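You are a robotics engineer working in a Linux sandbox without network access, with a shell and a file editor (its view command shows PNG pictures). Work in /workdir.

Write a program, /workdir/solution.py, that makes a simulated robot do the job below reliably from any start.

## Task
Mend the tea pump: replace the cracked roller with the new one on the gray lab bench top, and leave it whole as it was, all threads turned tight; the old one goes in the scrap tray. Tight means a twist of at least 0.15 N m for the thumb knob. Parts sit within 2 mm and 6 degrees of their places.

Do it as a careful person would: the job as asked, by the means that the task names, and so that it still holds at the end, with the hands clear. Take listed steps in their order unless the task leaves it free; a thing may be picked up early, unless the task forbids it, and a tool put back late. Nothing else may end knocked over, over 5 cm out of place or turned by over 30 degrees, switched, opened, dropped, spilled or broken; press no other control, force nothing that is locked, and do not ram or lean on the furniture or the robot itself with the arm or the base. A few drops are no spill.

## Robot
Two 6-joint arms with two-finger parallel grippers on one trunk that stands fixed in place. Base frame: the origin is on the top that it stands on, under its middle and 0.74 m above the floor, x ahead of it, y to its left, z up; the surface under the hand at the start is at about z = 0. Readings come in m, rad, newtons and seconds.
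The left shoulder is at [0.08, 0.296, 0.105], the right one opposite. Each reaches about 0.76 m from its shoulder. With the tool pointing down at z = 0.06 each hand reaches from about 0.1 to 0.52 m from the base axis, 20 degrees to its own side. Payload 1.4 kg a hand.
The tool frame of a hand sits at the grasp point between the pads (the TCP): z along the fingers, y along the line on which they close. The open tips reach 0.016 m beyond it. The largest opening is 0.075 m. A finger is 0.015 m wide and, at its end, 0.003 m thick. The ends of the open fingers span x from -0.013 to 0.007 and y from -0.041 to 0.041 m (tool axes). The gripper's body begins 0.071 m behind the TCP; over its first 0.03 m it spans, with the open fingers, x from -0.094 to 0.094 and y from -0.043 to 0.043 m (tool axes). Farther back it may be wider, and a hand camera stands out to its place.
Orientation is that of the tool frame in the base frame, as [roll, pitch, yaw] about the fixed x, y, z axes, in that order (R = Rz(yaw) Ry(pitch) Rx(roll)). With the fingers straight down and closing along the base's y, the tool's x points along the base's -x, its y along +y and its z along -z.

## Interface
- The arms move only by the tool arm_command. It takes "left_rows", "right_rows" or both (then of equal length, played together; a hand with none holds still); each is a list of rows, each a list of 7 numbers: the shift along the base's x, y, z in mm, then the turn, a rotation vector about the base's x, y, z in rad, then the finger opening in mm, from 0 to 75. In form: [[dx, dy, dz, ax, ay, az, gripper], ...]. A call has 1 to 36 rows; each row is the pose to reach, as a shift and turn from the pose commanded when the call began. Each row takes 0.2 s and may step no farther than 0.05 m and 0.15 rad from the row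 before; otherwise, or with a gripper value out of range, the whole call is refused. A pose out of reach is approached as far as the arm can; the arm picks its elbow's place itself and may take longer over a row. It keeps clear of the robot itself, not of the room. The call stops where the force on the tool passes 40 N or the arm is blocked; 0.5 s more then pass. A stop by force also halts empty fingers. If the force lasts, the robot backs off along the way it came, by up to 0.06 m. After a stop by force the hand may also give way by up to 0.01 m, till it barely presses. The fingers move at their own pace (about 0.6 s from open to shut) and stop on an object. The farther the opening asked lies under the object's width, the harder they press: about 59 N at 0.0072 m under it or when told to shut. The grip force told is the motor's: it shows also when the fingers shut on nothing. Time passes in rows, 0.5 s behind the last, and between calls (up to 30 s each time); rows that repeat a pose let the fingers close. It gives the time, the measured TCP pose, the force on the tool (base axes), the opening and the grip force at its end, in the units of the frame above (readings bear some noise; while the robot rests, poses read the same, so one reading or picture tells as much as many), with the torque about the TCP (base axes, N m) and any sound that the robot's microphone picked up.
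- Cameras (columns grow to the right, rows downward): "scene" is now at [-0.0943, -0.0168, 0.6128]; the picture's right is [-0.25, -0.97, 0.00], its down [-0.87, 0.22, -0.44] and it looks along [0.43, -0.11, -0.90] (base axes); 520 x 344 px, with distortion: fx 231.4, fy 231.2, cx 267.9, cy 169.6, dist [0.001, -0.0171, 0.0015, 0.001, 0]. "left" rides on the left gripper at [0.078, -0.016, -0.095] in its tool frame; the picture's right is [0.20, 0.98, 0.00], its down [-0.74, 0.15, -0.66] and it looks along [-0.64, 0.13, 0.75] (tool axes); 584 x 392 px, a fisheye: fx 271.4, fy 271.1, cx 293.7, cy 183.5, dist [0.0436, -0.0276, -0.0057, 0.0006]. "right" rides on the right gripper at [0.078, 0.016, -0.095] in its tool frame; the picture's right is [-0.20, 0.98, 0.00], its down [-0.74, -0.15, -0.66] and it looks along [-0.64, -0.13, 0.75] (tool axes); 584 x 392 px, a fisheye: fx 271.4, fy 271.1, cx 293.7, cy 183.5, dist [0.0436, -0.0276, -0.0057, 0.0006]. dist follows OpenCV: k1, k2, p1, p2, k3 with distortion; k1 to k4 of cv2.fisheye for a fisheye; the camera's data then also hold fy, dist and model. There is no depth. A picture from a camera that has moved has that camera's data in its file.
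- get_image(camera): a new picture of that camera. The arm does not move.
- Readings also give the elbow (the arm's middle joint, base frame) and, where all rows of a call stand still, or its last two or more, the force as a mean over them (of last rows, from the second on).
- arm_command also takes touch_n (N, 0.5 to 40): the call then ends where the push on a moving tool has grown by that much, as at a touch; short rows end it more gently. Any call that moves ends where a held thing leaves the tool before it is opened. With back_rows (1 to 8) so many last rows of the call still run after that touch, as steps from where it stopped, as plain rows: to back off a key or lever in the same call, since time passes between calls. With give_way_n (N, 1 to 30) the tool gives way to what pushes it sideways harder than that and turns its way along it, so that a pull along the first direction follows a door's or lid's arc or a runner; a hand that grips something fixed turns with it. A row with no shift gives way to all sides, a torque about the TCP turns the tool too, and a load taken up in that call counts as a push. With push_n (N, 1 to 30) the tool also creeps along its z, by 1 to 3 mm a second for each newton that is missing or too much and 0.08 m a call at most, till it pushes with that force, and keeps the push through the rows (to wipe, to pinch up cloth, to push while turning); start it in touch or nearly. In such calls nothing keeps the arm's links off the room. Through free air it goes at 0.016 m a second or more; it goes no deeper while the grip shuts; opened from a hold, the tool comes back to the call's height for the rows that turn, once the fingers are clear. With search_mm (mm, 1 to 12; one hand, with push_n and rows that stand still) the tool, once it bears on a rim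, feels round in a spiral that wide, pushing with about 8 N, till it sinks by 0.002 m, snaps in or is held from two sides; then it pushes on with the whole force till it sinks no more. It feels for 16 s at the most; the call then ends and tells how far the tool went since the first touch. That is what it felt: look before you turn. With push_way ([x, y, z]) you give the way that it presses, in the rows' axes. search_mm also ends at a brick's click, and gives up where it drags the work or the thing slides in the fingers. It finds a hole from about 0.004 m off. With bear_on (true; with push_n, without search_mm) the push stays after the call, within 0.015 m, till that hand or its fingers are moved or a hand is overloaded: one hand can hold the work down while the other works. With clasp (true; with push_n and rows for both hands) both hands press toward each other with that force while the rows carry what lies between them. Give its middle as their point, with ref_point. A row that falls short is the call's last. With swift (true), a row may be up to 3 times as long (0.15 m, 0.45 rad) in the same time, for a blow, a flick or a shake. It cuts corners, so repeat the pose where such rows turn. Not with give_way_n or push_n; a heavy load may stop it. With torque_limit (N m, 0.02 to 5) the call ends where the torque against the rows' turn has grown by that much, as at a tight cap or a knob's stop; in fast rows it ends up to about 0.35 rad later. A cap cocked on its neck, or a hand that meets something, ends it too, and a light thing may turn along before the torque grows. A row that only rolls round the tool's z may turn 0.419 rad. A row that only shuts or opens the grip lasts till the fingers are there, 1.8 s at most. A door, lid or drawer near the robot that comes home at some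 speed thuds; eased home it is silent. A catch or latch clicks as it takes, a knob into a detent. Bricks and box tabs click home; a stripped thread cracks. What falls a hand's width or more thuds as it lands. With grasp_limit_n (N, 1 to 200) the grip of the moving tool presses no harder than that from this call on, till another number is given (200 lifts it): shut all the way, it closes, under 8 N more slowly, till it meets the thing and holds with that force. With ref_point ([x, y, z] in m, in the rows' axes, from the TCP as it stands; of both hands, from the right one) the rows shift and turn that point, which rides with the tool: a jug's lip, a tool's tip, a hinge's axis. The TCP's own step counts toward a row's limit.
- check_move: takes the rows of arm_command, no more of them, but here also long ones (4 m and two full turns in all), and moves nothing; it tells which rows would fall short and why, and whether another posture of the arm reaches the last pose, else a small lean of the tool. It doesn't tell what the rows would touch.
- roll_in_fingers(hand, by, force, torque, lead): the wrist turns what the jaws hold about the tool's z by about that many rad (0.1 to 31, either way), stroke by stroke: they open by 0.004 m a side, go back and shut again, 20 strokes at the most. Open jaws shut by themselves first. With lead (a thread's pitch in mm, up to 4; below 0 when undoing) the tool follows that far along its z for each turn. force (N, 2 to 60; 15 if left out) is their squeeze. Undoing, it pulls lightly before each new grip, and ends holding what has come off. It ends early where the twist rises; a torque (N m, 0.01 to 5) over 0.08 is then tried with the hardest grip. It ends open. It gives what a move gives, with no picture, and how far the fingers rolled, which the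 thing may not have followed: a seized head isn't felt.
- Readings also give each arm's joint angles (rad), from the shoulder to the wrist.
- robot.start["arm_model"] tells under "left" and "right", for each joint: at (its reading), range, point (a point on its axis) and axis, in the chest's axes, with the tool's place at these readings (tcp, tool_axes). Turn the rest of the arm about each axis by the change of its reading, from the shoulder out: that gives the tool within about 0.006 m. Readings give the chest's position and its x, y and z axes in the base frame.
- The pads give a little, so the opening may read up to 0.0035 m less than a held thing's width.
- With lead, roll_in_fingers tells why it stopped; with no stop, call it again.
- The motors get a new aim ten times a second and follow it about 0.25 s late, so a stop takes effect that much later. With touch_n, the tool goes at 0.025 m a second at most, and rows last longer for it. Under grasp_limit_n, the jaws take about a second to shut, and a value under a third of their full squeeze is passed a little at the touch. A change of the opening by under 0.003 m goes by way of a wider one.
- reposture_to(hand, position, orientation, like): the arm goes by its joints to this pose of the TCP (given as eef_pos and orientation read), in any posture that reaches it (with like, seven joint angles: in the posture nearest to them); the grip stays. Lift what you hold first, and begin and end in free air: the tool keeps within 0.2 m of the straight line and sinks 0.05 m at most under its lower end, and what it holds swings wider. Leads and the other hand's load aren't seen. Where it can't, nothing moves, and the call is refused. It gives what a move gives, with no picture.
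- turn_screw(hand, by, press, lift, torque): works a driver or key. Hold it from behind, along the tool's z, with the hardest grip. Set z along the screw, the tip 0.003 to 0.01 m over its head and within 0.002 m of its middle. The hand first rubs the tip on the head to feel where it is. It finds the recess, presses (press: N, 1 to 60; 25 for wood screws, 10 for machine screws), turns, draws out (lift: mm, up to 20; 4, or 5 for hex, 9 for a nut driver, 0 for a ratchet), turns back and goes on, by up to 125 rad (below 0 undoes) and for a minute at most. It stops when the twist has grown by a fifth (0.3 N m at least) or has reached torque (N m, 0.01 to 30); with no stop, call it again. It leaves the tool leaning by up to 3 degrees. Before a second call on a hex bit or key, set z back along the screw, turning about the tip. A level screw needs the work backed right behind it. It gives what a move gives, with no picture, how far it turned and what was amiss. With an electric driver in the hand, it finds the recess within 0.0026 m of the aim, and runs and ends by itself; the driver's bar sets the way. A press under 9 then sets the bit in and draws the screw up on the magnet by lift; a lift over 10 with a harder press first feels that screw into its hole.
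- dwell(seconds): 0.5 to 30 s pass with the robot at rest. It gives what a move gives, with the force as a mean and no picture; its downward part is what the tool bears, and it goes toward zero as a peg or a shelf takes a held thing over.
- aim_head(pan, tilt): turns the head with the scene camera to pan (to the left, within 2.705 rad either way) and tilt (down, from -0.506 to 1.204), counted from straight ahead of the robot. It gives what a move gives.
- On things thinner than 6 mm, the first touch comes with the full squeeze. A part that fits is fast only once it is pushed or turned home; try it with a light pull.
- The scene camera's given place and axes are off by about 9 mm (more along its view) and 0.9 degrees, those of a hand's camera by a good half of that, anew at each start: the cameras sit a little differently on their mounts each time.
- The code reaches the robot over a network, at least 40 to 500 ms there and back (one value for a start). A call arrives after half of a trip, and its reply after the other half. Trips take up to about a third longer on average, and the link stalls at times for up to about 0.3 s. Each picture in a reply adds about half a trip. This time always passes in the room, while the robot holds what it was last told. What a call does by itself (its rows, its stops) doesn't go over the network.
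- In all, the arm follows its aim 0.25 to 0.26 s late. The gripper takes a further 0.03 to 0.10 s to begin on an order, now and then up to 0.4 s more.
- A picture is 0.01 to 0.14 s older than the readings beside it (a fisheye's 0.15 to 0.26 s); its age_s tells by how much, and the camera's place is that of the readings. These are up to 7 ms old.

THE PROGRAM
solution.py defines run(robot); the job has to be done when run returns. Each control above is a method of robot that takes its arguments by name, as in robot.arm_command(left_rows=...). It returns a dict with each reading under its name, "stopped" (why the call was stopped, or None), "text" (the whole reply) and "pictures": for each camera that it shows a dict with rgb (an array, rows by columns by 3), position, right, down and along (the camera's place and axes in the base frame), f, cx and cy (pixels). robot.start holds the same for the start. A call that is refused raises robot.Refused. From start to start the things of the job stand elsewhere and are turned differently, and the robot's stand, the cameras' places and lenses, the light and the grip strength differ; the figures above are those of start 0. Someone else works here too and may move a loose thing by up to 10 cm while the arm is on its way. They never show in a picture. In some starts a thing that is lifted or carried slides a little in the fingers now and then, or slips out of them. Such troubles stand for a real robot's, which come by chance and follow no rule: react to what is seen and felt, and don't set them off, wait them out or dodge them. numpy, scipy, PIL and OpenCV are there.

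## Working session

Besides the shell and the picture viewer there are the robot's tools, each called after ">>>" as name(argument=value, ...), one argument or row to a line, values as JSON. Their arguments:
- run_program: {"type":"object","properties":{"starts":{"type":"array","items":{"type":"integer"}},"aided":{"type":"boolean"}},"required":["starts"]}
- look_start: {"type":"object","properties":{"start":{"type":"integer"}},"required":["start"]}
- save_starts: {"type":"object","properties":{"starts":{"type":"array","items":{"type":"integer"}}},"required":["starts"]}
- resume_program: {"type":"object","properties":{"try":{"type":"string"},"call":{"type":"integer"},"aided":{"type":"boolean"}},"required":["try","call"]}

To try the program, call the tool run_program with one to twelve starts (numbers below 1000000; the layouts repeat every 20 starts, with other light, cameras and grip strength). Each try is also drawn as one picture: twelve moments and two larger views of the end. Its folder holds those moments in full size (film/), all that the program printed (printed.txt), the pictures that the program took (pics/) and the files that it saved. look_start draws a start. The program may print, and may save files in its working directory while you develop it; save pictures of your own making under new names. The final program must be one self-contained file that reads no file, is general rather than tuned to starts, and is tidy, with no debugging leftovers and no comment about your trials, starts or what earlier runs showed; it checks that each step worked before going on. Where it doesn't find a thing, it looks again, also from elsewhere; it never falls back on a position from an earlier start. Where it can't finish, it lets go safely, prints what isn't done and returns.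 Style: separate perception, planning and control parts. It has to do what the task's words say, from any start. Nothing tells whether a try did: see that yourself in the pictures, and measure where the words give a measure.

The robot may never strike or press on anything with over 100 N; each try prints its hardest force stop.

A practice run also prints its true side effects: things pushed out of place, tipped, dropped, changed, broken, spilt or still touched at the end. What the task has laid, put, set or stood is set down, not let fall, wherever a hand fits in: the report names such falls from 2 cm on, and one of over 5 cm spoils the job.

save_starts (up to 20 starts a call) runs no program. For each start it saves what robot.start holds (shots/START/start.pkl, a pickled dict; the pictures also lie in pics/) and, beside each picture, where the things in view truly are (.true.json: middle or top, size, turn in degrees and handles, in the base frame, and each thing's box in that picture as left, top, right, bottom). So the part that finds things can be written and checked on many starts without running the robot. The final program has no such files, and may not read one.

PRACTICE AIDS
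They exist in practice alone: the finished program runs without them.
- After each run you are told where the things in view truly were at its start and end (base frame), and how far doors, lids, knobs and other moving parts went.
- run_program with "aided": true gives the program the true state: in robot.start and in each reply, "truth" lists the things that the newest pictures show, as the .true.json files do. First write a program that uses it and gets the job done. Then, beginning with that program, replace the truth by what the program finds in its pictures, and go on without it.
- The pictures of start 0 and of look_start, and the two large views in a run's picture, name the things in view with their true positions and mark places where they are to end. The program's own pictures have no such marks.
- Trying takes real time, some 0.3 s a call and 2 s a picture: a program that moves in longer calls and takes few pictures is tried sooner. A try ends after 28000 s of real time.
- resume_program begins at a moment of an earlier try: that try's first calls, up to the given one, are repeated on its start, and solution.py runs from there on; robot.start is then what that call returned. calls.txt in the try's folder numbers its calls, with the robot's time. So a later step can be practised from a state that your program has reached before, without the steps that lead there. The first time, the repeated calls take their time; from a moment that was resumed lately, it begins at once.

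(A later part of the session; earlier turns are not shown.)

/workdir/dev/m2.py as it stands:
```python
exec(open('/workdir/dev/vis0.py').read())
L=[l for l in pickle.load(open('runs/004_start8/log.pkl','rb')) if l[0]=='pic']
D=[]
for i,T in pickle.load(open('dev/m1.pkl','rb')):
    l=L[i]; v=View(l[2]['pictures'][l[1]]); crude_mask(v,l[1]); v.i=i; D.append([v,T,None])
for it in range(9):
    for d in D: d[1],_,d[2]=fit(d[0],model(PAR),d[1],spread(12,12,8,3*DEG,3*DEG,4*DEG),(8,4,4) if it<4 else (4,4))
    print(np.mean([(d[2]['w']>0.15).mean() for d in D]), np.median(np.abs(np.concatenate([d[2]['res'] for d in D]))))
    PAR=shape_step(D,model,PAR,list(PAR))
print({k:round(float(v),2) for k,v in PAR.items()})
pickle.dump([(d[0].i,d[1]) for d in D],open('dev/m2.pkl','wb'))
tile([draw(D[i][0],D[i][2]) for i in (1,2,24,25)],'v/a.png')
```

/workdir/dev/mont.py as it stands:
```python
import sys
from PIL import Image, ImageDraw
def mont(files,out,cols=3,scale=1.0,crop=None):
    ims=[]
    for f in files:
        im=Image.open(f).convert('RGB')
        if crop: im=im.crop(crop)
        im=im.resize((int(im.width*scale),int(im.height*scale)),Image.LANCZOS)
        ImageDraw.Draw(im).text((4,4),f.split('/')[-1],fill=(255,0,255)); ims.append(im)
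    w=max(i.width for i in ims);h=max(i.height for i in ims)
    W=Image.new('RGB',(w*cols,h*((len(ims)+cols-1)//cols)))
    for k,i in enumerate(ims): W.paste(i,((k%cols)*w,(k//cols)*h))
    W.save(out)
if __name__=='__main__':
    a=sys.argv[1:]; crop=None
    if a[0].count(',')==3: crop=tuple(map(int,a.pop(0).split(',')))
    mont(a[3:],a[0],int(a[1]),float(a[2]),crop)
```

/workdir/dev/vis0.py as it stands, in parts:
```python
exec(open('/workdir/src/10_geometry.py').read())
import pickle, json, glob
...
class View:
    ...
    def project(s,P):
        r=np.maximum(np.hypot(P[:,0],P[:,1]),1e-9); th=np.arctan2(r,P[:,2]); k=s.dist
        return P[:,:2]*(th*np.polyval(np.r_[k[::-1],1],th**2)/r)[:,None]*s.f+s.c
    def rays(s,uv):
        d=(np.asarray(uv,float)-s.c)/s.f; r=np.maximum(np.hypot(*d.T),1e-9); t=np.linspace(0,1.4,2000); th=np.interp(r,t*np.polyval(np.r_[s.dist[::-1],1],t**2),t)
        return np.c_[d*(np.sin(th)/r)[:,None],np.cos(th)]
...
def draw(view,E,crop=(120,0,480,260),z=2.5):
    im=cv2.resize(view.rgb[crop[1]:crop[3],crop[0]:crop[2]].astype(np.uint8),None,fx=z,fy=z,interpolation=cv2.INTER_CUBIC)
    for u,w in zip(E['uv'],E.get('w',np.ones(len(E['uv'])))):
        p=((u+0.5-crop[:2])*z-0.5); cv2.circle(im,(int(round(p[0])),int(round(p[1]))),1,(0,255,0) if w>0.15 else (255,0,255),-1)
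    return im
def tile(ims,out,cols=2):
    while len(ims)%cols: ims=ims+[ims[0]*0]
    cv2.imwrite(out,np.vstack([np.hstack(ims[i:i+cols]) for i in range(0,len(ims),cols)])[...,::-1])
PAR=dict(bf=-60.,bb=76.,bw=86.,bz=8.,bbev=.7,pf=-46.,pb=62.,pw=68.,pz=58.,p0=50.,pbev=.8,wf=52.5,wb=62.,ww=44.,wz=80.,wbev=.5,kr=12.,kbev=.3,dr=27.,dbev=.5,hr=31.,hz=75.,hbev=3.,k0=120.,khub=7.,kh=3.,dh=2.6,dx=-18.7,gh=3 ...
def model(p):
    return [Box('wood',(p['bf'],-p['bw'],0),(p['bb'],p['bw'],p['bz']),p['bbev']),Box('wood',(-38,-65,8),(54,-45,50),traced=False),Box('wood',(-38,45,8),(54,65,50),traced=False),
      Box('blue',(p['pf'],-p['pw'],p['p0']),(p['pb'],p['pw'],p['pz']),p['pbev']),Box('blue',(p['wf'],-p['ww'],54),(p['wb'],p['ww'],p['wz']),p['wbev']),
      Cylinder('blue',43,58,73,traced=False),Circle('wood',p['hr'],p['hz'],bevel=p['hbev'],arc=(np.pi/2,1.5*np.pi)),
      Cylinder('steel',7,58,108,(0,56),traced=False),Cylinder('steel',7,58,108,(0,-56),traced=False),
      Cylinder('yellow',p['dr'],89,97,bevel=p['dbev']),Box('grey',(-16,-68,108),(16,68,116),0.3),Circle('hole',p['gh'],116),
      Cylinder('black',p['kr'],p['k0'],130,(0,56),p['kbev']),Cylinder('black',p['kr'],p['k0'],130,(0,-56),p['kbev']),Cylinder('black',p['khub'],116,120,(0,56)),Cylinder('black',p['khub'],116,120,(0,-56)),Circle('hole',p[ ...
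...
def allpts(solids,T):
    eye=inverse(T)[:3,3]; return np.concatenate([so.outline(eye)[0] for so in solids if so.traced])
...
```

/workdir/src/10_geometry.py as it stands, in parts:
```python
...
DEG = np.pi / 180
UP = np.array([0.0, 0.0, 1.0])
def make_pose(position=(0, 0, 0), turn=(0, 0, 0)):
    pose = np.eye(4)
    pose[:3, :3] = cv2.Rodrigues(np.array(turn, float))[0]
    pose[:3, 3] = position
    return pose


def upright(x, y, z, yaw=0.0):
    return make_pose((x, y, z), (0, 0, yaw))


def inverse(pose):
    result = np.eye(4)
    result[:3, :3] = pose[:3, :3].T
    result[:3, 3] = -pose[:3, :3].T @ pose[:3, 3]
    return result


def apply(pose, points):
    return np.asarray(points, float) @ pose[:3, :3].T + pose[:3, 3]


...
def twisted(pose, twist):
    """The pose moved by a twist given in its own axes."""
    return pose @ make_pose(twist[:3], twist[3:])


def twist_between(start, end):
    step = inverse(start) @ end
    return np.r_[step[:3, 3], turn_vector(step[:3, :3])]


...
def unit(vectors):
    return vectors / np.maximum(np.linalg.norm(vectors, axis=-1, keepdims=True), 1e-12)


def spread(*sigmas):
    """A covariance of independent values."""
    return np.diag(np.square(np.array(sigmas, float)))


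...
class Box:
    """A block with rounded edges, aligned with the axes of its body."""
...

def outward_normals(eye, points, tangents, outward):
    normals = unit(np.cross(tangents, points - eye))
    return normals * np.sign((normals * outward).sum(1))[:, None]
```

View /workdir/v/a.png

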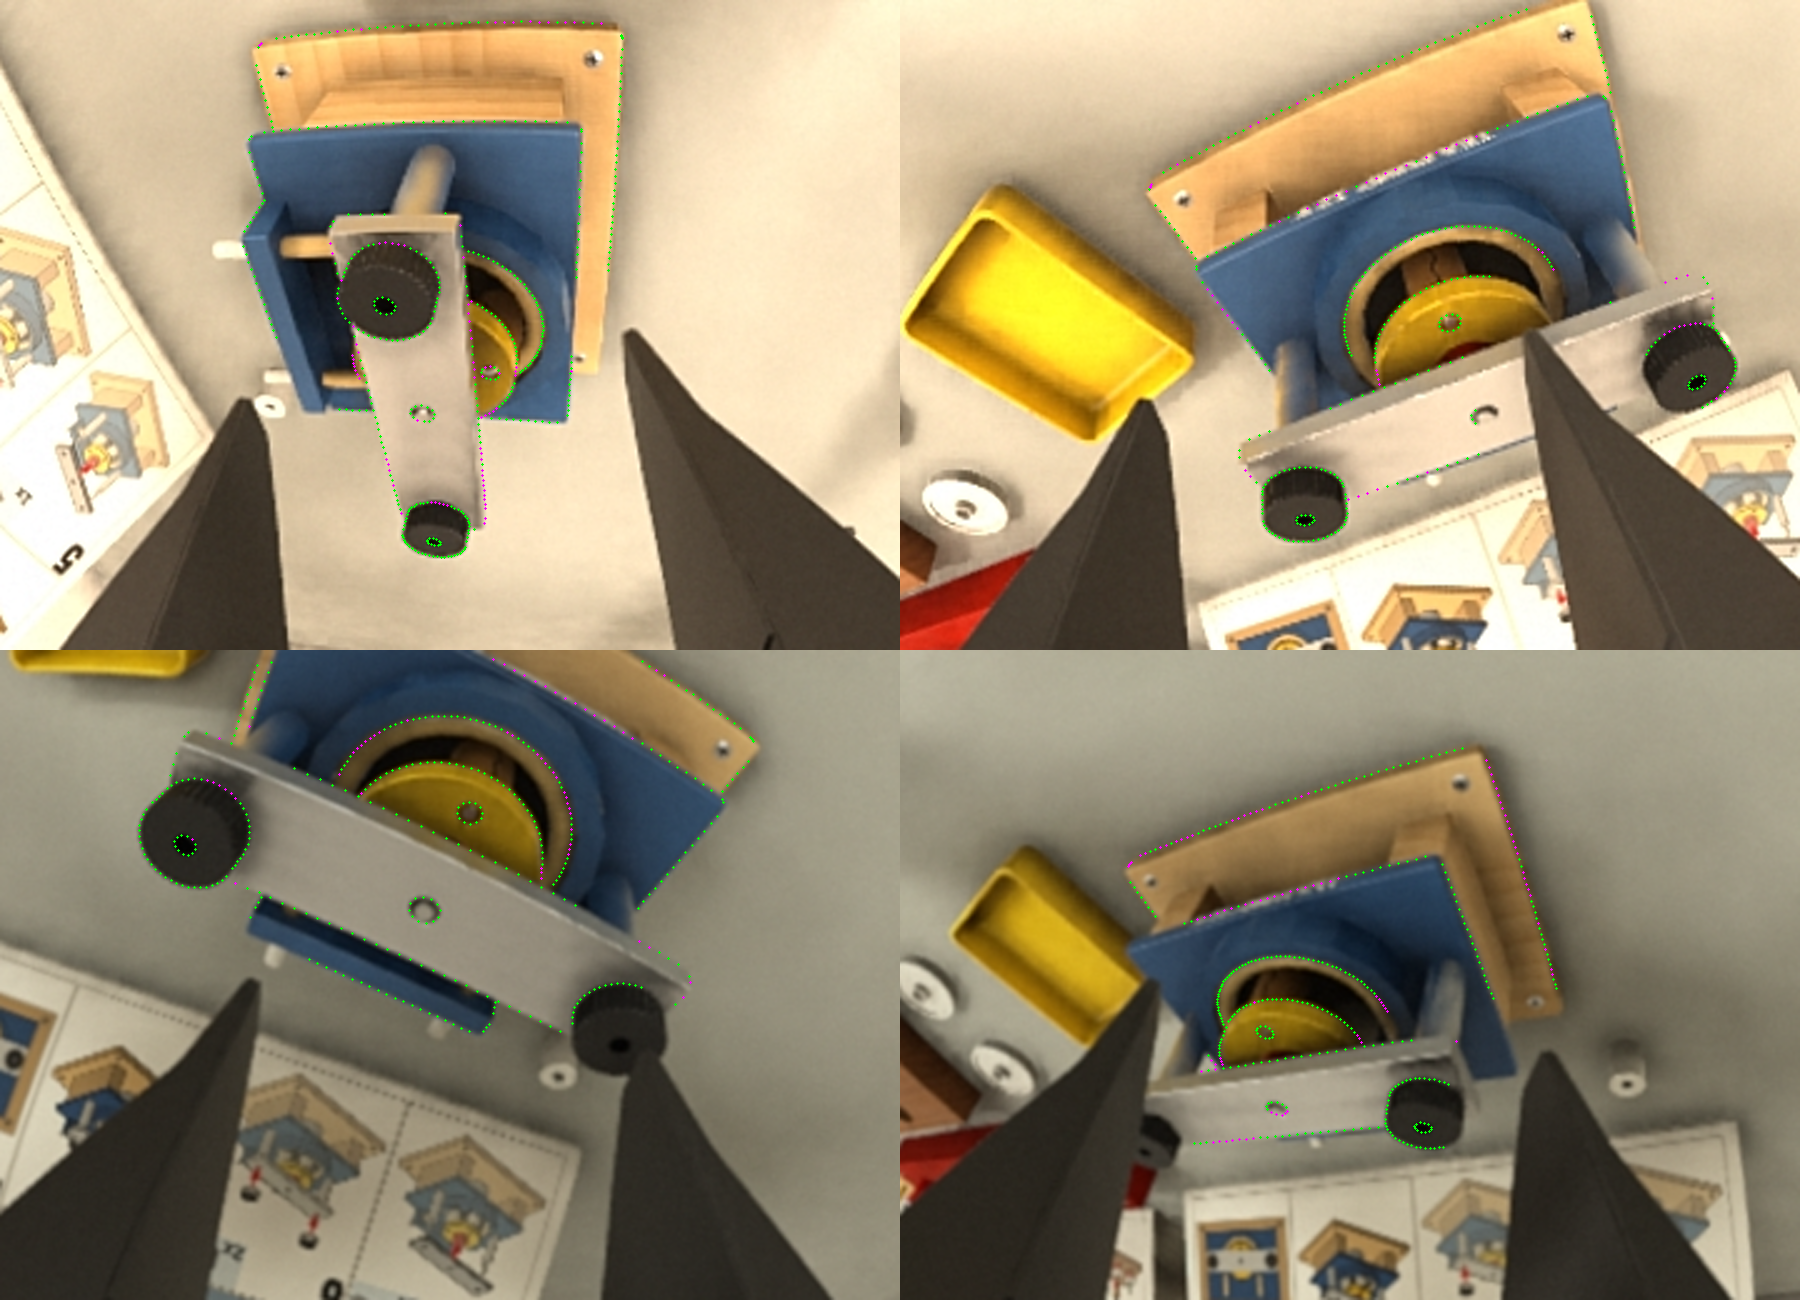

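```bash
cd /workdir; python3 - <<'E'
s=open('dev/vis0.py').read()
s=s.replace("Box('wood',(p['bf'],-p['bw'],0),(p['bb'],p['bw'],p['bz']),p['bbev'])","Box('wood',(p['bf'],-p['bw'],p['bz']-.01),(p['bb'],p['bw'],p['bz']))")
s=s.replace("def model(p):","PAR.update({'bf': -59.71, 'bb': 74.65, 'bw': 84.63, 'bz': 12., 'pf': -45.52, 'pb': 61.45, 'pw': 67.55, 'pz': 60.07, 'p0': 52.65, 'pbev': 1.13, 'wf': 52.06, 'wb': 61.96, 'ww': 43.82, 'wz': 81.92, 'wbev': 0.84, 'kr': 11.88, 'kbev': 1.03, 'dr': 27.13, 'dbev': 0.23, 'hr': 35, 'hz': 74.84, 'hbev': 0, 'k0': 119.9, 'khub': 7.0, 'kh': 2.56, 'dh': 3.05, 'dx': -19.15, 'gh': 3.79})\ndef model(p):").replace("bevel=p['hbev'],","")
open('dev/vis0.py','w').write(s)
E
sed -i 's/range(9)/range(6)/; s/it<4/it<2/' dev/m2.py; python3 dev/m2.py | tail -3
cat > dev/k1.py <<'E'
exec(open('/workdir/dev/vis0.py').read())
from scipy.optimize import least_squares
np.set_printoptions(suppress=True,linewidth=150)
LL=pickle.load(open('runs/004_start8/log.pkl','rb')); M=LL[0][1]['arm_model']; L=[l for l in LL if l[0]=='pic']
IDX=[0,1,3,4,5,6]
def chain(side,q):
    m=M[side]; T=make_pose((0,0,105)); Ts=[]
    for j,qi in zip(IDX,q):
        p=np.array(m['point'][j])*1000; T=T@make_pose(p,unit(np.array(m['axis'][j]))*(qi-m['at'][j]))@make_pose(-p); Ts.append(T)
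    E=np.eye(4); E[:3,:3]=Rotation.from_matrix(np.array(m['tool_axes']).T).as_matrix(); E[:3,3]=np.array(m['tcp'])*1000
    return T@E,Ts
def fk(side,q): return chain(side,q)[0]
def grav(side,q):
    m=M[side]; T,Ts=chain(side,q); P=[apply(t,np.array(m['point'][j])*1000) for t,j in zip(Ts,IDX)]; A=[t[:3,:3]@m['axis'][j] for t,j in zip(Ts,IDX)]
    ms=[(1,1.3,(P[1]+P[2])/2),(2,1.0,(P[2]+P[3])/2),(3,.46,P[4]),(4,.4,P[5]),(5,.7,P[5]+T[:3,2]*45)]
    return np.array([sum(mm*9.81e-3*np.cross(c-P[j],-UP)@A[j] for k,mm,c in ms if k>=j) for j in range(6)])
def readpose(r,s): 
    T=np.eye(4); T[:3,:3]=Rotation.from_euler('xyz',r[s+'_orientation']).as_matrix(); T[:3,3]=np.array(r[s+'_eef_pos'])*1000; return T
S6=np.r_[1,1,1,1/DEG,1/DEG,1/DEG]
if __name__=='__main__':
  for side in ('right','left'):
    D=[]
    for i,T in pickle.load(open('dev/m2.pkl','rb')):
        l=L[i]
        if l[1]!=side: continue
        v=View(l[2]['pictures'][side]); q=np.array(l[3][side+'_joint angles'])[IDX]; qp=np.array(L[i-1][3][side+'_joint angles'])[IDX]; D.append((q,readpose(l[3],side),v.given,upright(285,-25,0)@inverse(T),np.sign(q-qp),grav(side,q)))
    print('fk-read',(np.std([twist_between(fk(side,d[0]),d[1]) for d in D],0)*S6).round(2),(np.mean([twist_between(fk(side,d[0]),d[1]) for d in D],0)*S6).round(2))
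    X0=inverse(D[0][1])@D[0][2]; tw=np.array([twist_between(X0,inverse(d[1])@d[2]) for d in D]); print('mount sd',(tw.std(0)*S6).round(2)); X0=twisted(X0,tw.mean(0)); print(X0.round(4))
    for mode in range(4):
        def f(x):
            X=twisted(X0,x[6:12]); o=[]
            for q,Tr,G,C,sg,g in D:
                dq=x[:6]+(x[12:18]*g if mode>0 else 0)+(x[18:24]*sg if mode>1 else 0)
                Tm=fk(side,q+dq)@inverse(fk(side,q))@G@inverse(X0)
                if mode>2: Tm=make_pose(x[24:27],x[27:30])@Tm
                o.append(twist_between(Tm,C@inverse(X))*S6)
            return np.r_[(np.array(o)*[1,1,1,2,2,2]).ravel(),x*np.r_[[5]*6,[.03]*3,[10]*3,[5]*12,[.05]*3,[10]*3]]
        s=least_squares(f,np.zeros(30)); r=s.fun[:-30].reshape(-1,6)/[1,1,1,2,2,2]; x=s.x
        print(side,mode,'res',r.std(0).round(2),'dq',(x[:6]/DEG).round(2),'mount',(x[6:12]*S6).round(2),'comp',(x[12:18]/DEG).round(2),'back',(x[18:24]/DEG).round(2),(x[24:]*S6).round(2))
    print(D[0][5])
E
python3 dev/k1.py
```

```text
0.8073246949192554 0.1711677546263835
used 0 bias [nan nan]
{'bf': -59.71, 'bb': 74.65, 'bw': 84.63, 'bz': 12.0, 'bbev': 0.7, 'pf': -45.52, 'pb': 61.45, 'pw': 67.55, 'pz': 60.07, 'p0': 52.65, 'pbev': 1.13, 'wf': 52.06, 'wb': 61.96, 'ww': 43.82, 'wz': 81.92, 'wbev': 0.84, 'kr': 11.88, 'kbev': 1.03, 'dr': 27.13, 'dbev': 0.23, 'hr': 35.0, 'hz': 74.84, 'hbev': 0.0, 'k0': 119.9, 'khub': 7.0, 'kh': 2.56, 'dh': 3.05, 'dx': -19.15, 'gh': 3.79}
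fk-read [0.2  0.24 0.21 0.05 0.09 0.05] [ 0.03 -0.06  0.06  0.    0.01 -0.01]
mount sd [0.15 0.25 0.21 0.05 0.07 0.05]
[[ -0.2032  -0.7375  -0.6441  77.7354]
 [  0.9791  -0.1532  -0.1335  16.3601]
 [ -0.0002  -0.6577   0.7532 -94.7684]
 [  0.       0.       0.       1.    ]]
right 0 res [0.54 0.49 0.49 0.17 0.15 0.12] dq [-0.09 -0.15  0.67  0.16  1.4   1.64] mount [ 1.27  1.59  1.06 -0.22 -0.32  0.29] comp [0. 0. 0. 0. 0. 0.] back [0. 0. 0. 0. 0. 0.] [0. 0. 0. 0. 0. 0.]
right 1 res [0.5  0.48 0.5  0.17 0.14 0.12] dq [-0.06 -0.14 -0.76  0.32  1.43  1.69] mount [ 1.15  0.79  1.96 -0.21 -0.29  0.28] comp [0.   0.   0.21 0.27 0.25 0.  ] back [0. 0. 0. 0. 0. 0.] [0. 0. 0. 0. 0. 0.]
right 2 res [0.54 0.26 0.49 0.16 0.13 0.07] dq [-0.04 -0.22 -0.49  0.18  1.46  1.63] mount [ 1.37  1.53  1.51 -0.25 -0.32  0.36] comp [-0.    0.01  0.2   0.17  0.56  0.  ] back [-0.09 -0.02 -0.01  0.01 -0.01 -0.02] [0. 0. 0. 0. 0. 0.]
right 3 res [0.33 0.24 0.2  0.07 0.1  0.09] dq [-0.76  0.01  2.3   0.04  0.76  1.81] mount [ 1.48 -0.47  3.39 -0.39 -0.47  0.52] comp [-0.    0.06 -0.16  0.65  1.8   0.  ] back [-0.07 -0.02 -0.01 -0.01 -0.02 -0.04] [ 2.88 -0.53  2.86  0.46 -1.41  1.03]
[ 0.          6.59696844  5.60203132  0.55381417 -0.09775615  0.0000005 ]
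fk-read [0.28 0.21 0.25 0.05 0.06 0.04] [ 0.01 -0.03  0.   -0.02  0.01  0.01]
mount sd [0.17 0.23 0.18 0.07 0.05 0.04]
[[  0.2025  -0.738   -0.6437  77.9846]
 [  0.9793   0.152    0.1339 -15.9096]
 [ -0.001   -0.6574   0.7535 -95.6792]
 [  0.       0.       0.       1.    ]]
left 0 res [0.81 0.81 1.16 0.3  0.3  0.13] dq [ 2.08 -0.48  0.74 -1.54  2.11  2.01] mount [-7.71 -1.29  7.05 -0.45  1.66 -2.18] comp [0. 0. 0. 0. 0. 0.] back [0. 0. 0. 0. 0. 0.] [0. 0. 0. 0. 0. 0.]
left 1 res [0.83 0.84 0.93 0.22 0.29 0.13] dq [ 2.15 -1.83 -5.51 -0.6   2.21  2.66] mount [-6.56 -3.27  9.77 -0.37  1.3  -1.72] comp [ 0.    0.16  1.03 -0.65  1.72  0.  ] back [0. 0. 0. 0. 0. 0.] [0. 0. 0. 0. 0. 0.]
left 2 res [0.77 0.84 0.91 0.24 0.28 0.12] dq [ 2.16 -1.94 -5.6  -0.91  2.19  2.77] mount [-6.28 -2.55  9.31 -0.39  1.26 -1.63] comp [ 0.    0.17  1.1  -0.49  1.97  0.  ] back [-0.03 -0.03 -0.04  0.05  0.07 -0.04] [0. 0. 0. 0. 0. 0.]
left 3 res [0.39 0.29 0.17 0.08 0.1  0.09] dq [ 0.58  0.31  0.34 -2.22  0.77  2.63] mount [-3.15  0.03  5.92 -0.29 -0.05 -0.5 ] comp [-0.    0.07  0.04  0.34  1.77  0.  ] back [-0.09 -0.02 -0.01 -0.   -0.   -0.02] [-2.09 -2.13 -1.49 -0.   -1.53  0.6 ]
[ 0.          7.21480644  5.54670947  0.52230642 -0.00765479 -0.00000038]
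numpy/_core/fromnumeric.py:3860: RuntimeWarning: Mean of empty slice.
  return _methods._mean(a, axis=axis, dtype=dtype,
numpy/_core/_methods.py:144: RuntimeWarning: invalid value encountered in scalar divide
  ret = ret.dtype.type(ret / rcount)
```

```bash
cd /workdir; sed -i "s/'wf': 52.06/'wf': 52.0/" dev/vis0.py; python3 dev/m2.py | tail -3
cat > dev/k2.py <<'E'
__name__='x'
exec(open('/workdir/dev/k1.py').read())
def adj(T,point):  # twist at world point (world axes given by R) -> tool twist
    pass
def basis(side,q):
    m=M[side]; T,Ts=chain(side,q); frames=[make_pose((0,0,105))]+Ts; cols=[]
    pts=[np.array(m['point'][j])*1000 for j in IDX]+[np.array(m['point'][6])*1000]
    for F,p in zip(frames,pts):
        A=inverse(T)@F@make_pose(p); R=A[:3,:3]; t=A[:3,3]
        cols.append(np.block([[R,np.cross(t,R.T).T],[np.zeros((3,3)),R]]))
    ax=np.array([cols[k][:,3:]@np.array(m['axis'][j]) for k,j in enumerate(IDX)]).T
    return np.hstack(cols),ax
from scipy.optimize import minimize
sets=[]
for side in ('right','left'):
    Y=[];B=[]
    for i,T in pickle.load(open('dev/m2.pkl','rb')):
        l=L[i]
        if l[1]!=side: continue
        v=View(l[2]['pictures'][side]); q=np.array(l[3][side+'_joint angles'])[IDX]; qp=np.array(L[i-1][3][side+'_joint angles'])[IDX]
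        X0=inverse(readpose(l[3],side))@v.given; C=upright(285,-25,0)@inverse(T)
        Y.append(twist_between(v.given@inverse(X0),C@inverse(X0))); b,ax=basis(side,q); R=X0[:3,:3]
        B.append(np.hstack([b,ax,ax*grav(side,q),ax*np.sign(q-qp),np.block([[R,np.cross(X0[:3,3],R.T).T],[np.zeros((3,3)),R]]),ax*np.sin(q),ax*np.cos(q),ax*(q-np.array([0,0,1.5,0,1.57,0]))]))
    sets.append((np.concatenate(Y),np.vstack(B)))
names='base_t base_r link_t link_r q comp123 comp456 back cam_t cam_r sincos gain n_t n_r'.split()
def sig(h):
    bt,br,lt,lr,q,c1,c2,bk,ct,cr,sc,gn,nt,nr=np.exp(h)
    return np.r_[[bt]*3,[br*DEG]*3,([lt]*3+[lr*DEG]*3)*6,[q*DEG]*6,[c1*DEG]*3,[c2*DEG]*3,[bk*DEG]*6,[ct]*3,[cr*DEG]*3,[sc*DEG]*12,[gn*DEG]*6],np.r_[[nt]*3,[nr*DEG]*3]
h0=np.log([2,.5,.5,.3,1.2,.1,1,.05,3,.4,.2,.2,.3,.1])
def nll(h):
    s,n=sig(h); o=0.5*np.sum((h-h0)**2)/4
    for y,b in sets:
        K=(b*s**2)@b.T+np.diag(np.tile(n**2,len(y)//6)); o+=0.5*y@np.linalg.solve(K,y)+0.5*np.linalg.slogdet(K)[1]
    return o
r=minimize(nll,h0,method='Powell'); print(nll(h0),r.fun,dict(zip(names,np.exp(r.x).round(2).tolist())))
s,n=sig(r.x)
for y,b in sets:
    K=(b*s**2)@b.T+np.diag(np.tile(n**2,len(y)//6)); x=s**2*(b.T@np.linalg.solve(K,y))
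    print(((y-b@x).reshape(-1,6).std(0)*S6).round(2)); print((x[:42].reshape(7,6)*S6).round(2)); print((x[42:60].reshape(-1,6)/DEG).round(2)); print((x[60:66]*S6).round(2)); print((x[66:].reshape(-1,6)/DEG).round(2))
E
python3 dev/k2.py
```

```text
0.8232446733359443 0.1796538810708555
used 44 bias [-0.1  -0.14]
{'bf': -59.71, 'bb': 75.16, 'bw': 84.7, 'bz': 10.71, 'bbev': 0.7, 'pf': -45.52, 'pb': 61.88, 'pw': 67.64, 'pz': 60.04, 'p0': 52.29, 'pbev': 1.24, 'wf': 52.35, 'wb': 62.02, 'ww': 43.81, 'wz': 81.99, 'wbev': 0.39, 'kr': 11.93, 'kbev': 1.02, 'dr': 27.02, 'dbev': 0.1, 'hr': 34.69, 'hz': 75.06, 'hbev': 0.0, 'k0': 119.85, 'khub': 7.0, 'kh': 2.63, 'dh': 3.11, 'dx': -19.14, 'gh': 3.85}
-724.8199687361475 -745.5559279082353 {'base_t': 3.86, 'base_r': 0.89, 'link_t': 0.18, 'link_r': 0.06, 'q': 1.37, 'comp123': 0.05, 'comp456': 0.83, 'back': 0.04, 'cam_t': 2.6, 'cam_r': 0.27, 'sincos': 0.05, 'gain': 0.04, 'n_t': 0.33, 'n_r': 0.09}
[0.33 0.25 0.24 0.05 0.07 0.09]
[[ 5.28 -0.79  0.6   0.17 -1.11  0.08]
 [ 0.    0.01  0.    0.01 -0.    0.  ]
 [-0.    0.01  0.    0.04  0.   -0.01]
 [ 0.    0.01 -0.    0.01  0.   -0.  ]
 [ 0.01  0.01 -0.01 -0.    0.    0.  ]
 [ 0.01  0.1  -0.01 -0.01  0.03 -0.  ]
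 [ 0.01 -0.   -0.01 -0.   -0.02 -0.  ]]
[[ 0.18 -0.08  1.05  0.15  1.01  2.4 ]
 [ 0.    0.04  0.    0.43  1.11  0.  ]
 [-0.07 -0.01 -0.    0.   -0.01 -0.02]]
[ 0.12  0.51  2.39 -0.31 -0.02  0.11]
[[-0.01  0.01 -0.    0.    0.   -0.03]
 [ 0.01 -0.    0.01 -0.    0.   -0.  ]
 [-0.01  0.   -0.01  0.   -0.   -0.02]]
[0.36 0.35 0.17 0.07 0.1  0.09]
[[-7.11 -0.79 -2.05  0.47 -1.46  0.03]
 [-0.01  0.01 -0.   -0.02  0.   -0.  ]
 [ 0.01  0.01  0.02 -0.01  0.   -0.01]
 [-0.02  0.01 -0.01 -0.01 -0.   -0.02]
 [-0.04  0.01 -0.02  0.   -0.01 -0.01]
 [-0.04  0.01 -0.01  0.   -0.02  0.01]
 [ 0.02 -0.01 -0.01 -0.02 -0.02  0.01]]
[[-0.07  0.3   0.03 -1.86  0.68  2.91]
 [ 0.    0.04  0.01  0.09  1.01 -0.  ]
 [-0.09 -0.01 -0.   -0.01 -0.01 -0.02]]
[-2.41  1.58  4.83 -0.17 -0.24 -0.3 ]
[[-0.01  0.    0.   -0.    0.   -0.02]
 [ 0.02  0.   -0.01  0.    0.   -0.01]
 [-0.02  0.    0.   -0.   -0.   -0.02]]
```

```bash
cd /workdir; cat > dev/f1.py <<'E'
__name__='x'
exec(open('/workdir/dev/k1.py').read())
def mount(side):
    s=1 if side=='right' else -1; X=np.eye(4); X[:3,:3]=Rotation.from_matrix([[-s*.2029,-.7378,-.6439],[.9792,-s*.1528,-s*.1335],[0,-.6576,.7534]]).as_matrix(); X[:3,3]=[77.85,s*16.15,-95.2]; return X
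v=View(L[0][2]['pictures']['right']); W=[L[i][3]['right_gripper_width']*1000 for i in (0,2,3,4)]; print(W,[L[i][3]['left_gripper_width']*1000 for i in range(27,32)])
obs=[((0,0),dict(A0=(197,181),B0=(211,181),B1=(231,225)),dict(B0=(661,102),A0=(672,98),B1=(660,150),A1=(753,195))),
((900,0),dict(A0=(1214,160),B0=(1228,158),B1=(1245,200),A1=(1162,272),A2=(998,512)),dict(B0=(1428,122),A0=(1441,119),A1=(1499,219),A2=(1722,455))),
((0,660),dict(A0=(350,812),B0=(364,811),B1=(380,855),A1=(302,930),A2=(140,1165)),dict(B0=(490,788),A0=(504,786),A1=(552,885),A2=(762,1113))),
((900,660),dict(A0=(1319,799),A1=(1281,910),A2=(1122,1175)),dict(A0=(1334,798),A1=(1371,903),A2=(1560,1150)))]
N=['A0','B0','B1','A1','A2']
def f(x):
    X=make_pose(x[15:18])@mount('right')@make_pose(turn=x[18:]); o=[x[15:18]/3,x[18:]/(0.4*DEG)]
    for w,(off,l,r) in zip(W,obs):
        for s,d in((-1,l),(1,r)):
            for k,uv in d.items():
                p=x[3*N.index(k):][:3]; o.append(v.project(apply(inverse(X),[[p[0],s*(p[1]+w/2),p[2]]]))[0]-((np.array(uv)-off)/3+[150,100]-.5))
    return np.concatenate(o)
s=least_squares(f,np.zeros(21)); print(s.fun.std(),dict(zip(N,s.x[:15].reshape(5,3).round(1).tolist())),s.x[15:]*S6)
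X=make_pose(s.x[15:18])@mount('right')@make_pose(turn=s.x[18:])
for w,off,uv in ((W[0],(0,0),(271,620)),(W[1],(900,0),(1288,615)),(W[2],(0,660),(424,1273))):
    r=X[:3,:3]@v.rays([(np.array(uv)-off)/3+[150,100]-.5])[0]; print(X[:3,3]+r*(-w/2-X[1,3])/r[1])
for side in('left','right'):
    print(np.mean([twist_between(mount(side),inverse(readpose(d,side))@View(d['pictures'][side]).given)*S6 for d in [pickle.load(open(f'shots/{i}/start.pkl','rb')) for i in range(20)]],0).round(2))
E
python3 dev/f1.py; python3 dev/mont.py 100,100,520,330 v/a.png 5 0.9 shots/{0..19}/pics/000_left.png
```

```text
[75.0, 32.0, 20.0, 0.0] [75.0, 54.1, 32.0, 20.0, 0.0]
1.44526284581318 {'A0': [10.2, 1.7, 10.8], 'B0': [9.0, -0.0, 12.3], 'B1': [-0.3, -0.4, 12.2], 'A1': [9.8, 6.5, -14.5], 'A2': [4.1, 24.9, -49.3]} [-0.00013656 -0.58446645  0.00032435 -0.09186567 -0.18296749 -0.46451966]
[-44.5123317  -37.5        -40.64167792]
[-40.34445967 -16.         -42.44121924]
[-39.34602008 -10.         -42.94080677]
[-0.19  0.35 -0.31  0.06 -0.    0.01]
[-0.06 -0.34  0.34  0.07 -0.    0.02]
```

View /workdir/v/a.png

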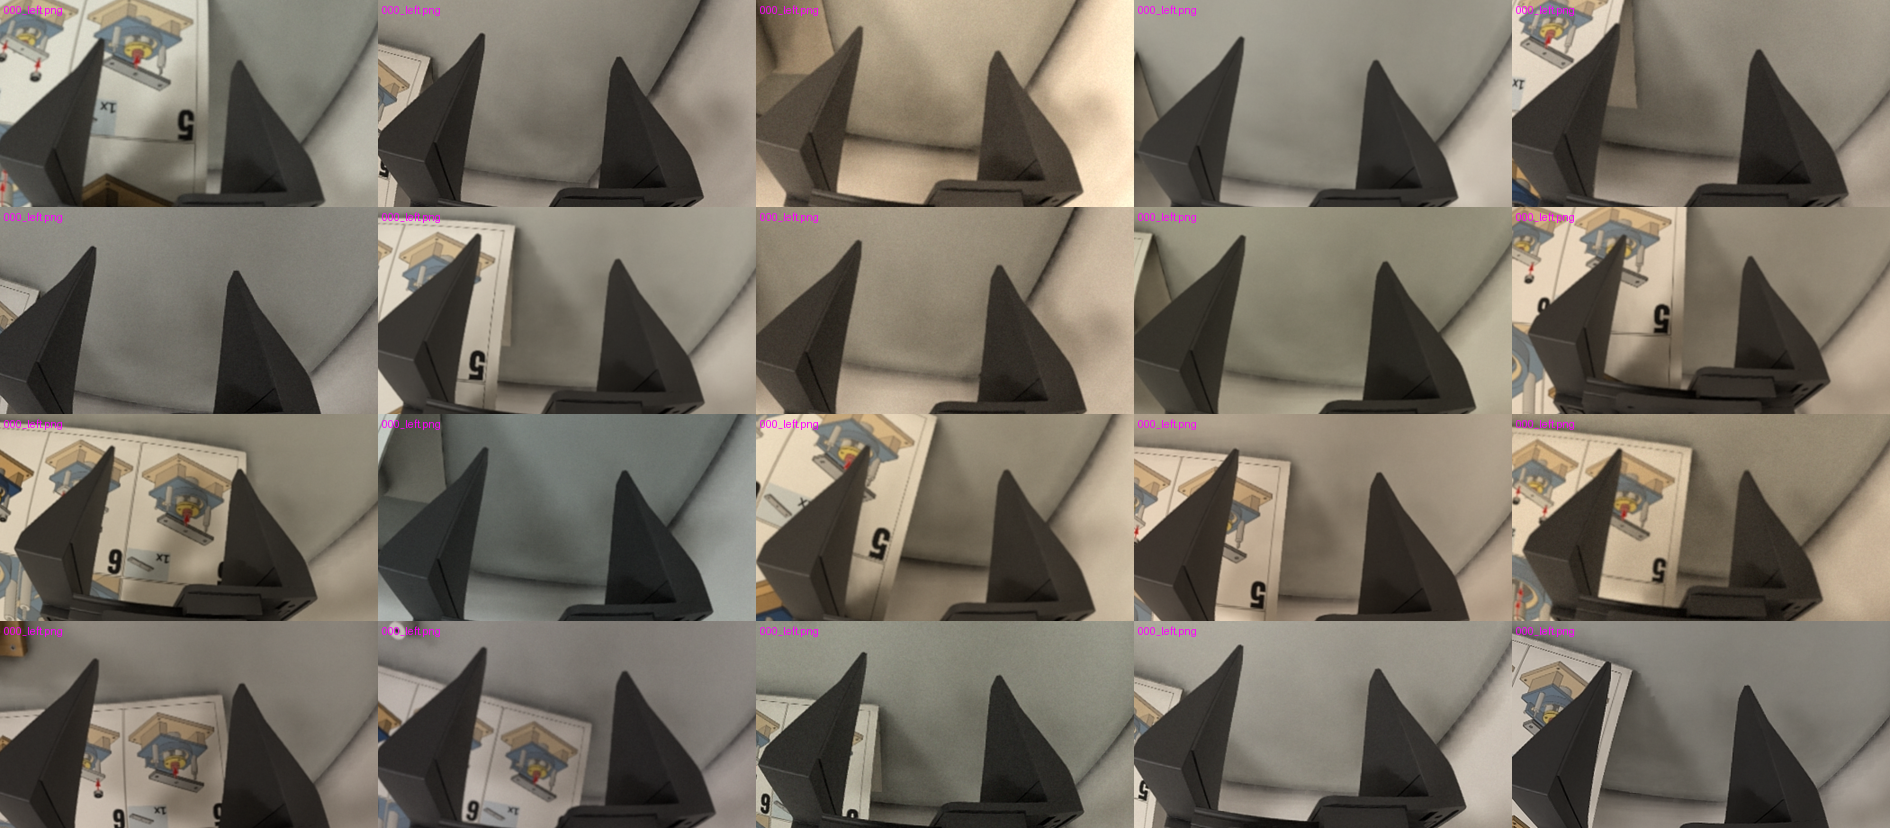

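```bash
cd /workdir; python3 - <<'E'
s=open('src/10_geometry.py').read()
s=s.replace('''def outward_normals(''','''class Ridge:
    """A straight silhouette edge, with a point of the solid that lies behind it."""

    traced = True

    def __init__(self, colour, start, end, inside, count):
        self.colour, self.count = colour, count
        self.start, self.end, self.inside = (np.array(point, float) for point in (start, end, inside))

    def distance(self, eye, rays):
        return np.full(len(rays), np.inf)

    def outline(self, eye):
        points = np.linspace(self.start, self.end, self.count + 2)[1:-1]
        tangents = np.tile(unit(self.end - self.start), (self.count, 1))
        return points, tangents, outward_normals(eye, points, tangents, points - self.inside)


def outward_normals(''')
open('src/10_geometry.py','w').write(s)
E
cat > dev/f2.py <<'E'
__name__='x'
exec(open('/workdir/dev/k1.py').read())
FP=dict(B2=(-41,0,-42),B1=(-.3,0,12.2),B0=(9,0,12.3),A0=(9,2,12.3),A1=(9.8,6.5,-14.5),A2=(4.1,24.9,-49.3))
FP={k+a:float(x) for k,v in FP.items() for a,x in zip('xyz',v)}
def fm(w,side):
    def model(p):
        out=[]; cy=16 if side=='right' else -16
        for s in(-1,1):
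            g=lambda k:(p[k+'x'],s*(w/2+p[k+'y']),p[k+'z']); ins=(-3,s*(w/2+3),-20)
            for a,b,n in(('B2','B1',24),('B1','B0',5),('B0','A0',1),('A0','A1',12),('A1','A2',20)):
                if b[0]=='B' and (w/2-s*cy<6 or w<15): continue
                if a=='B0' and w<15: continue
                if a=='A0' and w/2-s*cy>45: pass
                out.append(Ridge('black',g(a),g(b),ins,n))
        return out
    return model
def nominal(d,side): return inverse(readpose(d,side))@View(d['pictures'][side]).given
G=[]
for side,i0 in(('right',0),('left',27)):
    vs=[]
    for i in range(i0,i0+5):
        v=View(L[i][2]['pictures'][side]); v.model=fm(L[i][3][side+'_gripper_width']*1000,side); vs.append(v)
    G.append(dict(vs=vs,X0=nominal(LL[0][1],side),wt=4))
for i in range(20):
    d=pickle.load(open(f'shots/{i}/start.pkl','rb'))
    for side in('left','right'):
        v=View(d['pictures'][side]); v.model=fm(75,side); G.append(dict(vs=[v],X0=nominal(d,side),wt=1))
C0=spread(3.5,3.5,3.5,.4*DEG,.4*DEG,.4*DEG); names=list(FP)
for g in G: g['T']=fit(g['vs'][0],g['vs'][0].model(FP),inverse(g['X0']),C0*1.5,(36,20,12,6))[0]; g['b']=0
for it in range(12):
    H=np.eye(len(names))/9.; gr=np.zeros(len(names)); st=[]
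    for g in G:
        Js=[];Jp=[];r=[];w=[]; T=g['T']
        for v in g['vs']:
            _,_,E=fit(v,v.model(FP),T,C0*1e-10,(8 if it<3 else 4,)); P0=E['P']; v.E=E
            Js.append(np.array([((v.project(apply(T,allpts(v.model({**FP,k:FP[k]+1e-3}),T)[E['idx']]))-E['uv'])*E['n']).sum(1)/1e-3 for k in names]).T)
            Jp.append(np.c_[jac(v,T,E),np.ones(len(P0))]); r.append(E['res']-g['b']); w.append(E['peak']/(1+((E['res']-g['b'])/(3 if it<3 else 1))**2)**2)
        Js,Jp,r,w=map(np.concatenate,(Js,Jp,r,w)); g['rms']=np.median(np.abs(r)); w=w*g['wt']/0.4**2
        I0=np.diag(np.r_[1/np.diag(C0),1/.3**2]); off=np.r_[twist_between(T,inverse(g['X0'])),-g['b']]
        A=(Jp.T*w)@Jp+I0; B=(Jp.T*w)@Js; a=(Jp.T*w)@r+I0@off; Ai=np.linalg.inv(A)
        H+=(Js.T*w)@Js-B.T@Ai@B; gr+=(Js.T*w)@r-B.T@Ai@a; st.append((Ai,B,a))
    d=np.linalg.solve(H,gr); FP={k:FP[k]+x for k,x in zip(names,d)}
    for g,(Ai,B,a) in zip(G,st): x=Ai@(a-B@d); g['T']=twisted(g['T'],x[:6]); g['b']+=x[6]; g['sd']=np.sqrt(np.diag(Ai))
print({k:round(float(v),2) for k,v in FP.items()}); print(np.sqrt(np.diag(np.linalg.inv(H))).round(2))
tw=np.array([twist_between(g['T'],inverse(g['X0']))*S6 for g in G])
for g,t in list(zip(G,tw))[:4]+list(zip(G,tw))[18:20]: print(t.round(2),round(g['b'],2),round(g['rms'],2),(g['sd'][:6]*S6).round(2))
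print(tw.mean(0).round(2),tw.std(0).round(2),np.abs(tw).max(0).round(2),np.round([g['rms'] for g in G],2),np.round([g['b'] for g in G],2))
tile([draw(v,v.E,(120,110,500,320),2.3) for v in (G[0]['vs'][0],G[0]['vs'][3],G[1]['vs'][1],G[5]['vs'][0])],'v/a.png')
E
python3 dev/f2.py
```

```text
{'B2x': -50.26, 'B2y': 2.2, 'B2z': -35.0, 'B1x': -6.94, 'B1y': -0.25, 'B1z': 13.67, 'B0x': 5.62, 'B0y': 0.4, 'B0z': 16.11, 'A0x': 6.2, 'A0y': 2.79, 'A0z': 14.63, 'A1x': 6.27, 'A1y': 7.51, 'A1z': -12.38, 'A2x': 6.15, 'A2y': 23.53, 'A2z': -50.69}
[2.03 0.12 2.27 0.51 0.04 0.52 0.75 0.07 0.56 0.5  0.24 1.38 0.5  0.03 0.51 0.51 1.17 2.77]
[-2.11 -0.96 -0.59  0.02  0.02  0.12] 0.05 0.11 [0.02 0.01 0.07 0.02 0.03 0.02]
[-4.58 -2.35  4.07  0.41  0.07 -0.14] -0.05 0.12 [0.02 0.01 0.07 0.02 0.03 0.03]
[ 2.29  0.82  1.3  -0.49  0.37  0.35] -0.18 0.1 [0.07 0.08 0.31 0.09 0.12 0.16]
[-4.17  4.45 -2.46 -0.27  0.14  0.09] -0.01 0.12 [0.09 0.08 0.35 0.1  0.13 0.17]
[-4.61 -2.4   3.97  0.37  0.1  -0.24] -0.08 0.06 [0.07 0.08 0.29 0.1  0.11 0.16]
[-2.22 -0.99 -0.39 -0.1  -0.1   0.03] 0.13 0.15 [0.08 0.08 0.31 0.1  0.12 0.17]
[ 0.    0.95 -0.01 -0.21  0.   -0.12] [4.   2.62 5.47 0.32 0.25 0.29] [ 9.5   8.09 15.04  0.84  0.54  0.83] [0.11 0.12 0.1  0.12 0.08 0.13 0.12 0.1  0.08 0.13 0.06 0.11 0.09 0.09 0.08 0.12 0.06 0.23 0.06 0.15 0.1  0.12 0.08 0.13 0.09 0.07 0.09 0.08 0.09
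 0.15 0.1  0.1  0.07 0.17 0.09 0.14 0.06 0.16 0.09 0.12 0.08 0.25] [ 0.05 -0.05 -0.18 -0.01  0.06  0.05 -0.13  0.1  -0.06  0.18 -0.09  0.05  0.05  0.08 -0.12  0.09 -0.1  -0.05 -0.08  0.13 -0.06  0.09  0.    0.07
 -0.1  -0.11 -0.17 -0.09 -0.09  0.05 -0.04  0.11 -0.12 -0.04 -0.18 -0.09  0.02  0.14  0.02  0.17  0.05  0.16]
```

View /workdir/v/a.png

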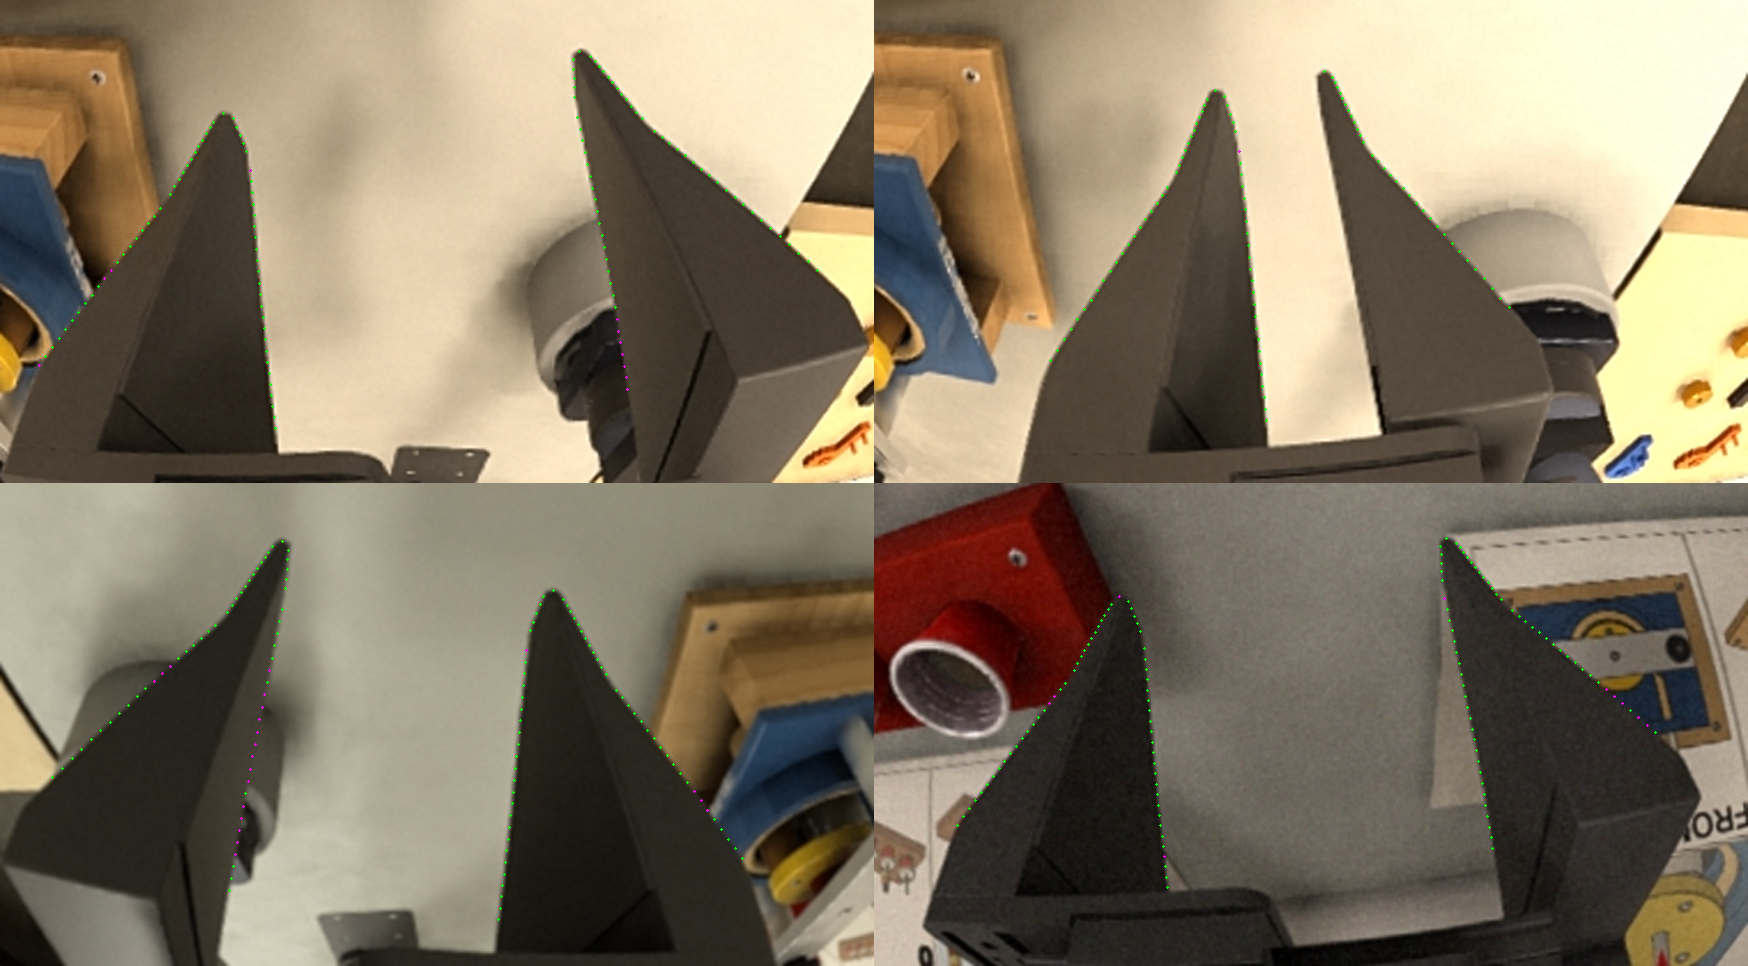

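```bash
cd /workdir; cat > dev/k3.py <<'E'
__name__='x'
exec(open('/workdir/dev/k1.py').read())
def ik(side,T,q):
    q=np.array(q,float)
    for _ in range(6):
        F=fk(side,q); J=np.array([twist_between(F,fk(side,q+d))/1e-5 for d in np.eye(6)*1e-5]).T; q=q+np.linalg.solve(J,twist_between(F,T))
    return q
for side in('right','left'):
    C=readpose(LL[0][1],side); qp=ik(side,C,np.array(LL[0][1][side+'_joint angles'])[IDX]); Es=[];Ds=[];Gs=[]
    for l in LL:
        if l[0]!='move' or l[1]!=side: continue
        r=l[2][-1]; C=C.copy(); C[:3,3]+=r[:3]; C[:3,:3]=make_pose(turn=r[3:6])[:3,:3]@C[:3,:3]
        q0=np.array(l[4][side+'_joint angles'])[IDX]; q=ik(side,readpose(l[4],side),q0); qc=ik(side,C,q0)
        if len(l[2])>1: Es.append((qc-q)*1000); Ds.append(qc-qp); Gs.append(grav(side,q))
        qp=qc
    Es,Ds,Gs=map(np.array,(Es,Ds,Gs))
    for j in range(6):
        k=np.abs(Ds[:,j])>0.02; A=np.c_[np.ones(k.sum()),np.sign(Ds[k,j]),Gs[k,j]-Gs[k,j].mean()]; c=np.linalg.lstsq(A,Es[k,j],rcond=1e-2)[0]
        print(side,j,c.round(2),(Es[k,j]-A@c).std().round(2))
E
python3 dev/k3.py
```

```text
right 0 [-0.6   3.13  0.  ] 1.78
right 1 [-0.66  3.8  -1.  ] 4.4
right 2 [-0.3   3.13 14.17] 5.69
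right 3 [  0.96   1.41 -11.01] 3.38
right 4 [-0.2   3.61  7.36] 2.21
right 5 [ 0.07  4.76 -0.  ] 1.65
left 0 [-0.14  2.01  0.  ] 1.93
left 1 [-0.01  4.62 -1.11] 2.5
left 2 [-0.5   3.51  9.27] 2.79
left 3 [-0.34  3.8   4.37] 2.66
left 4 [ -0.49   2.93 -20.01] 2.45
left 5 [-0.18  4.38  0.  ] 2.65
```

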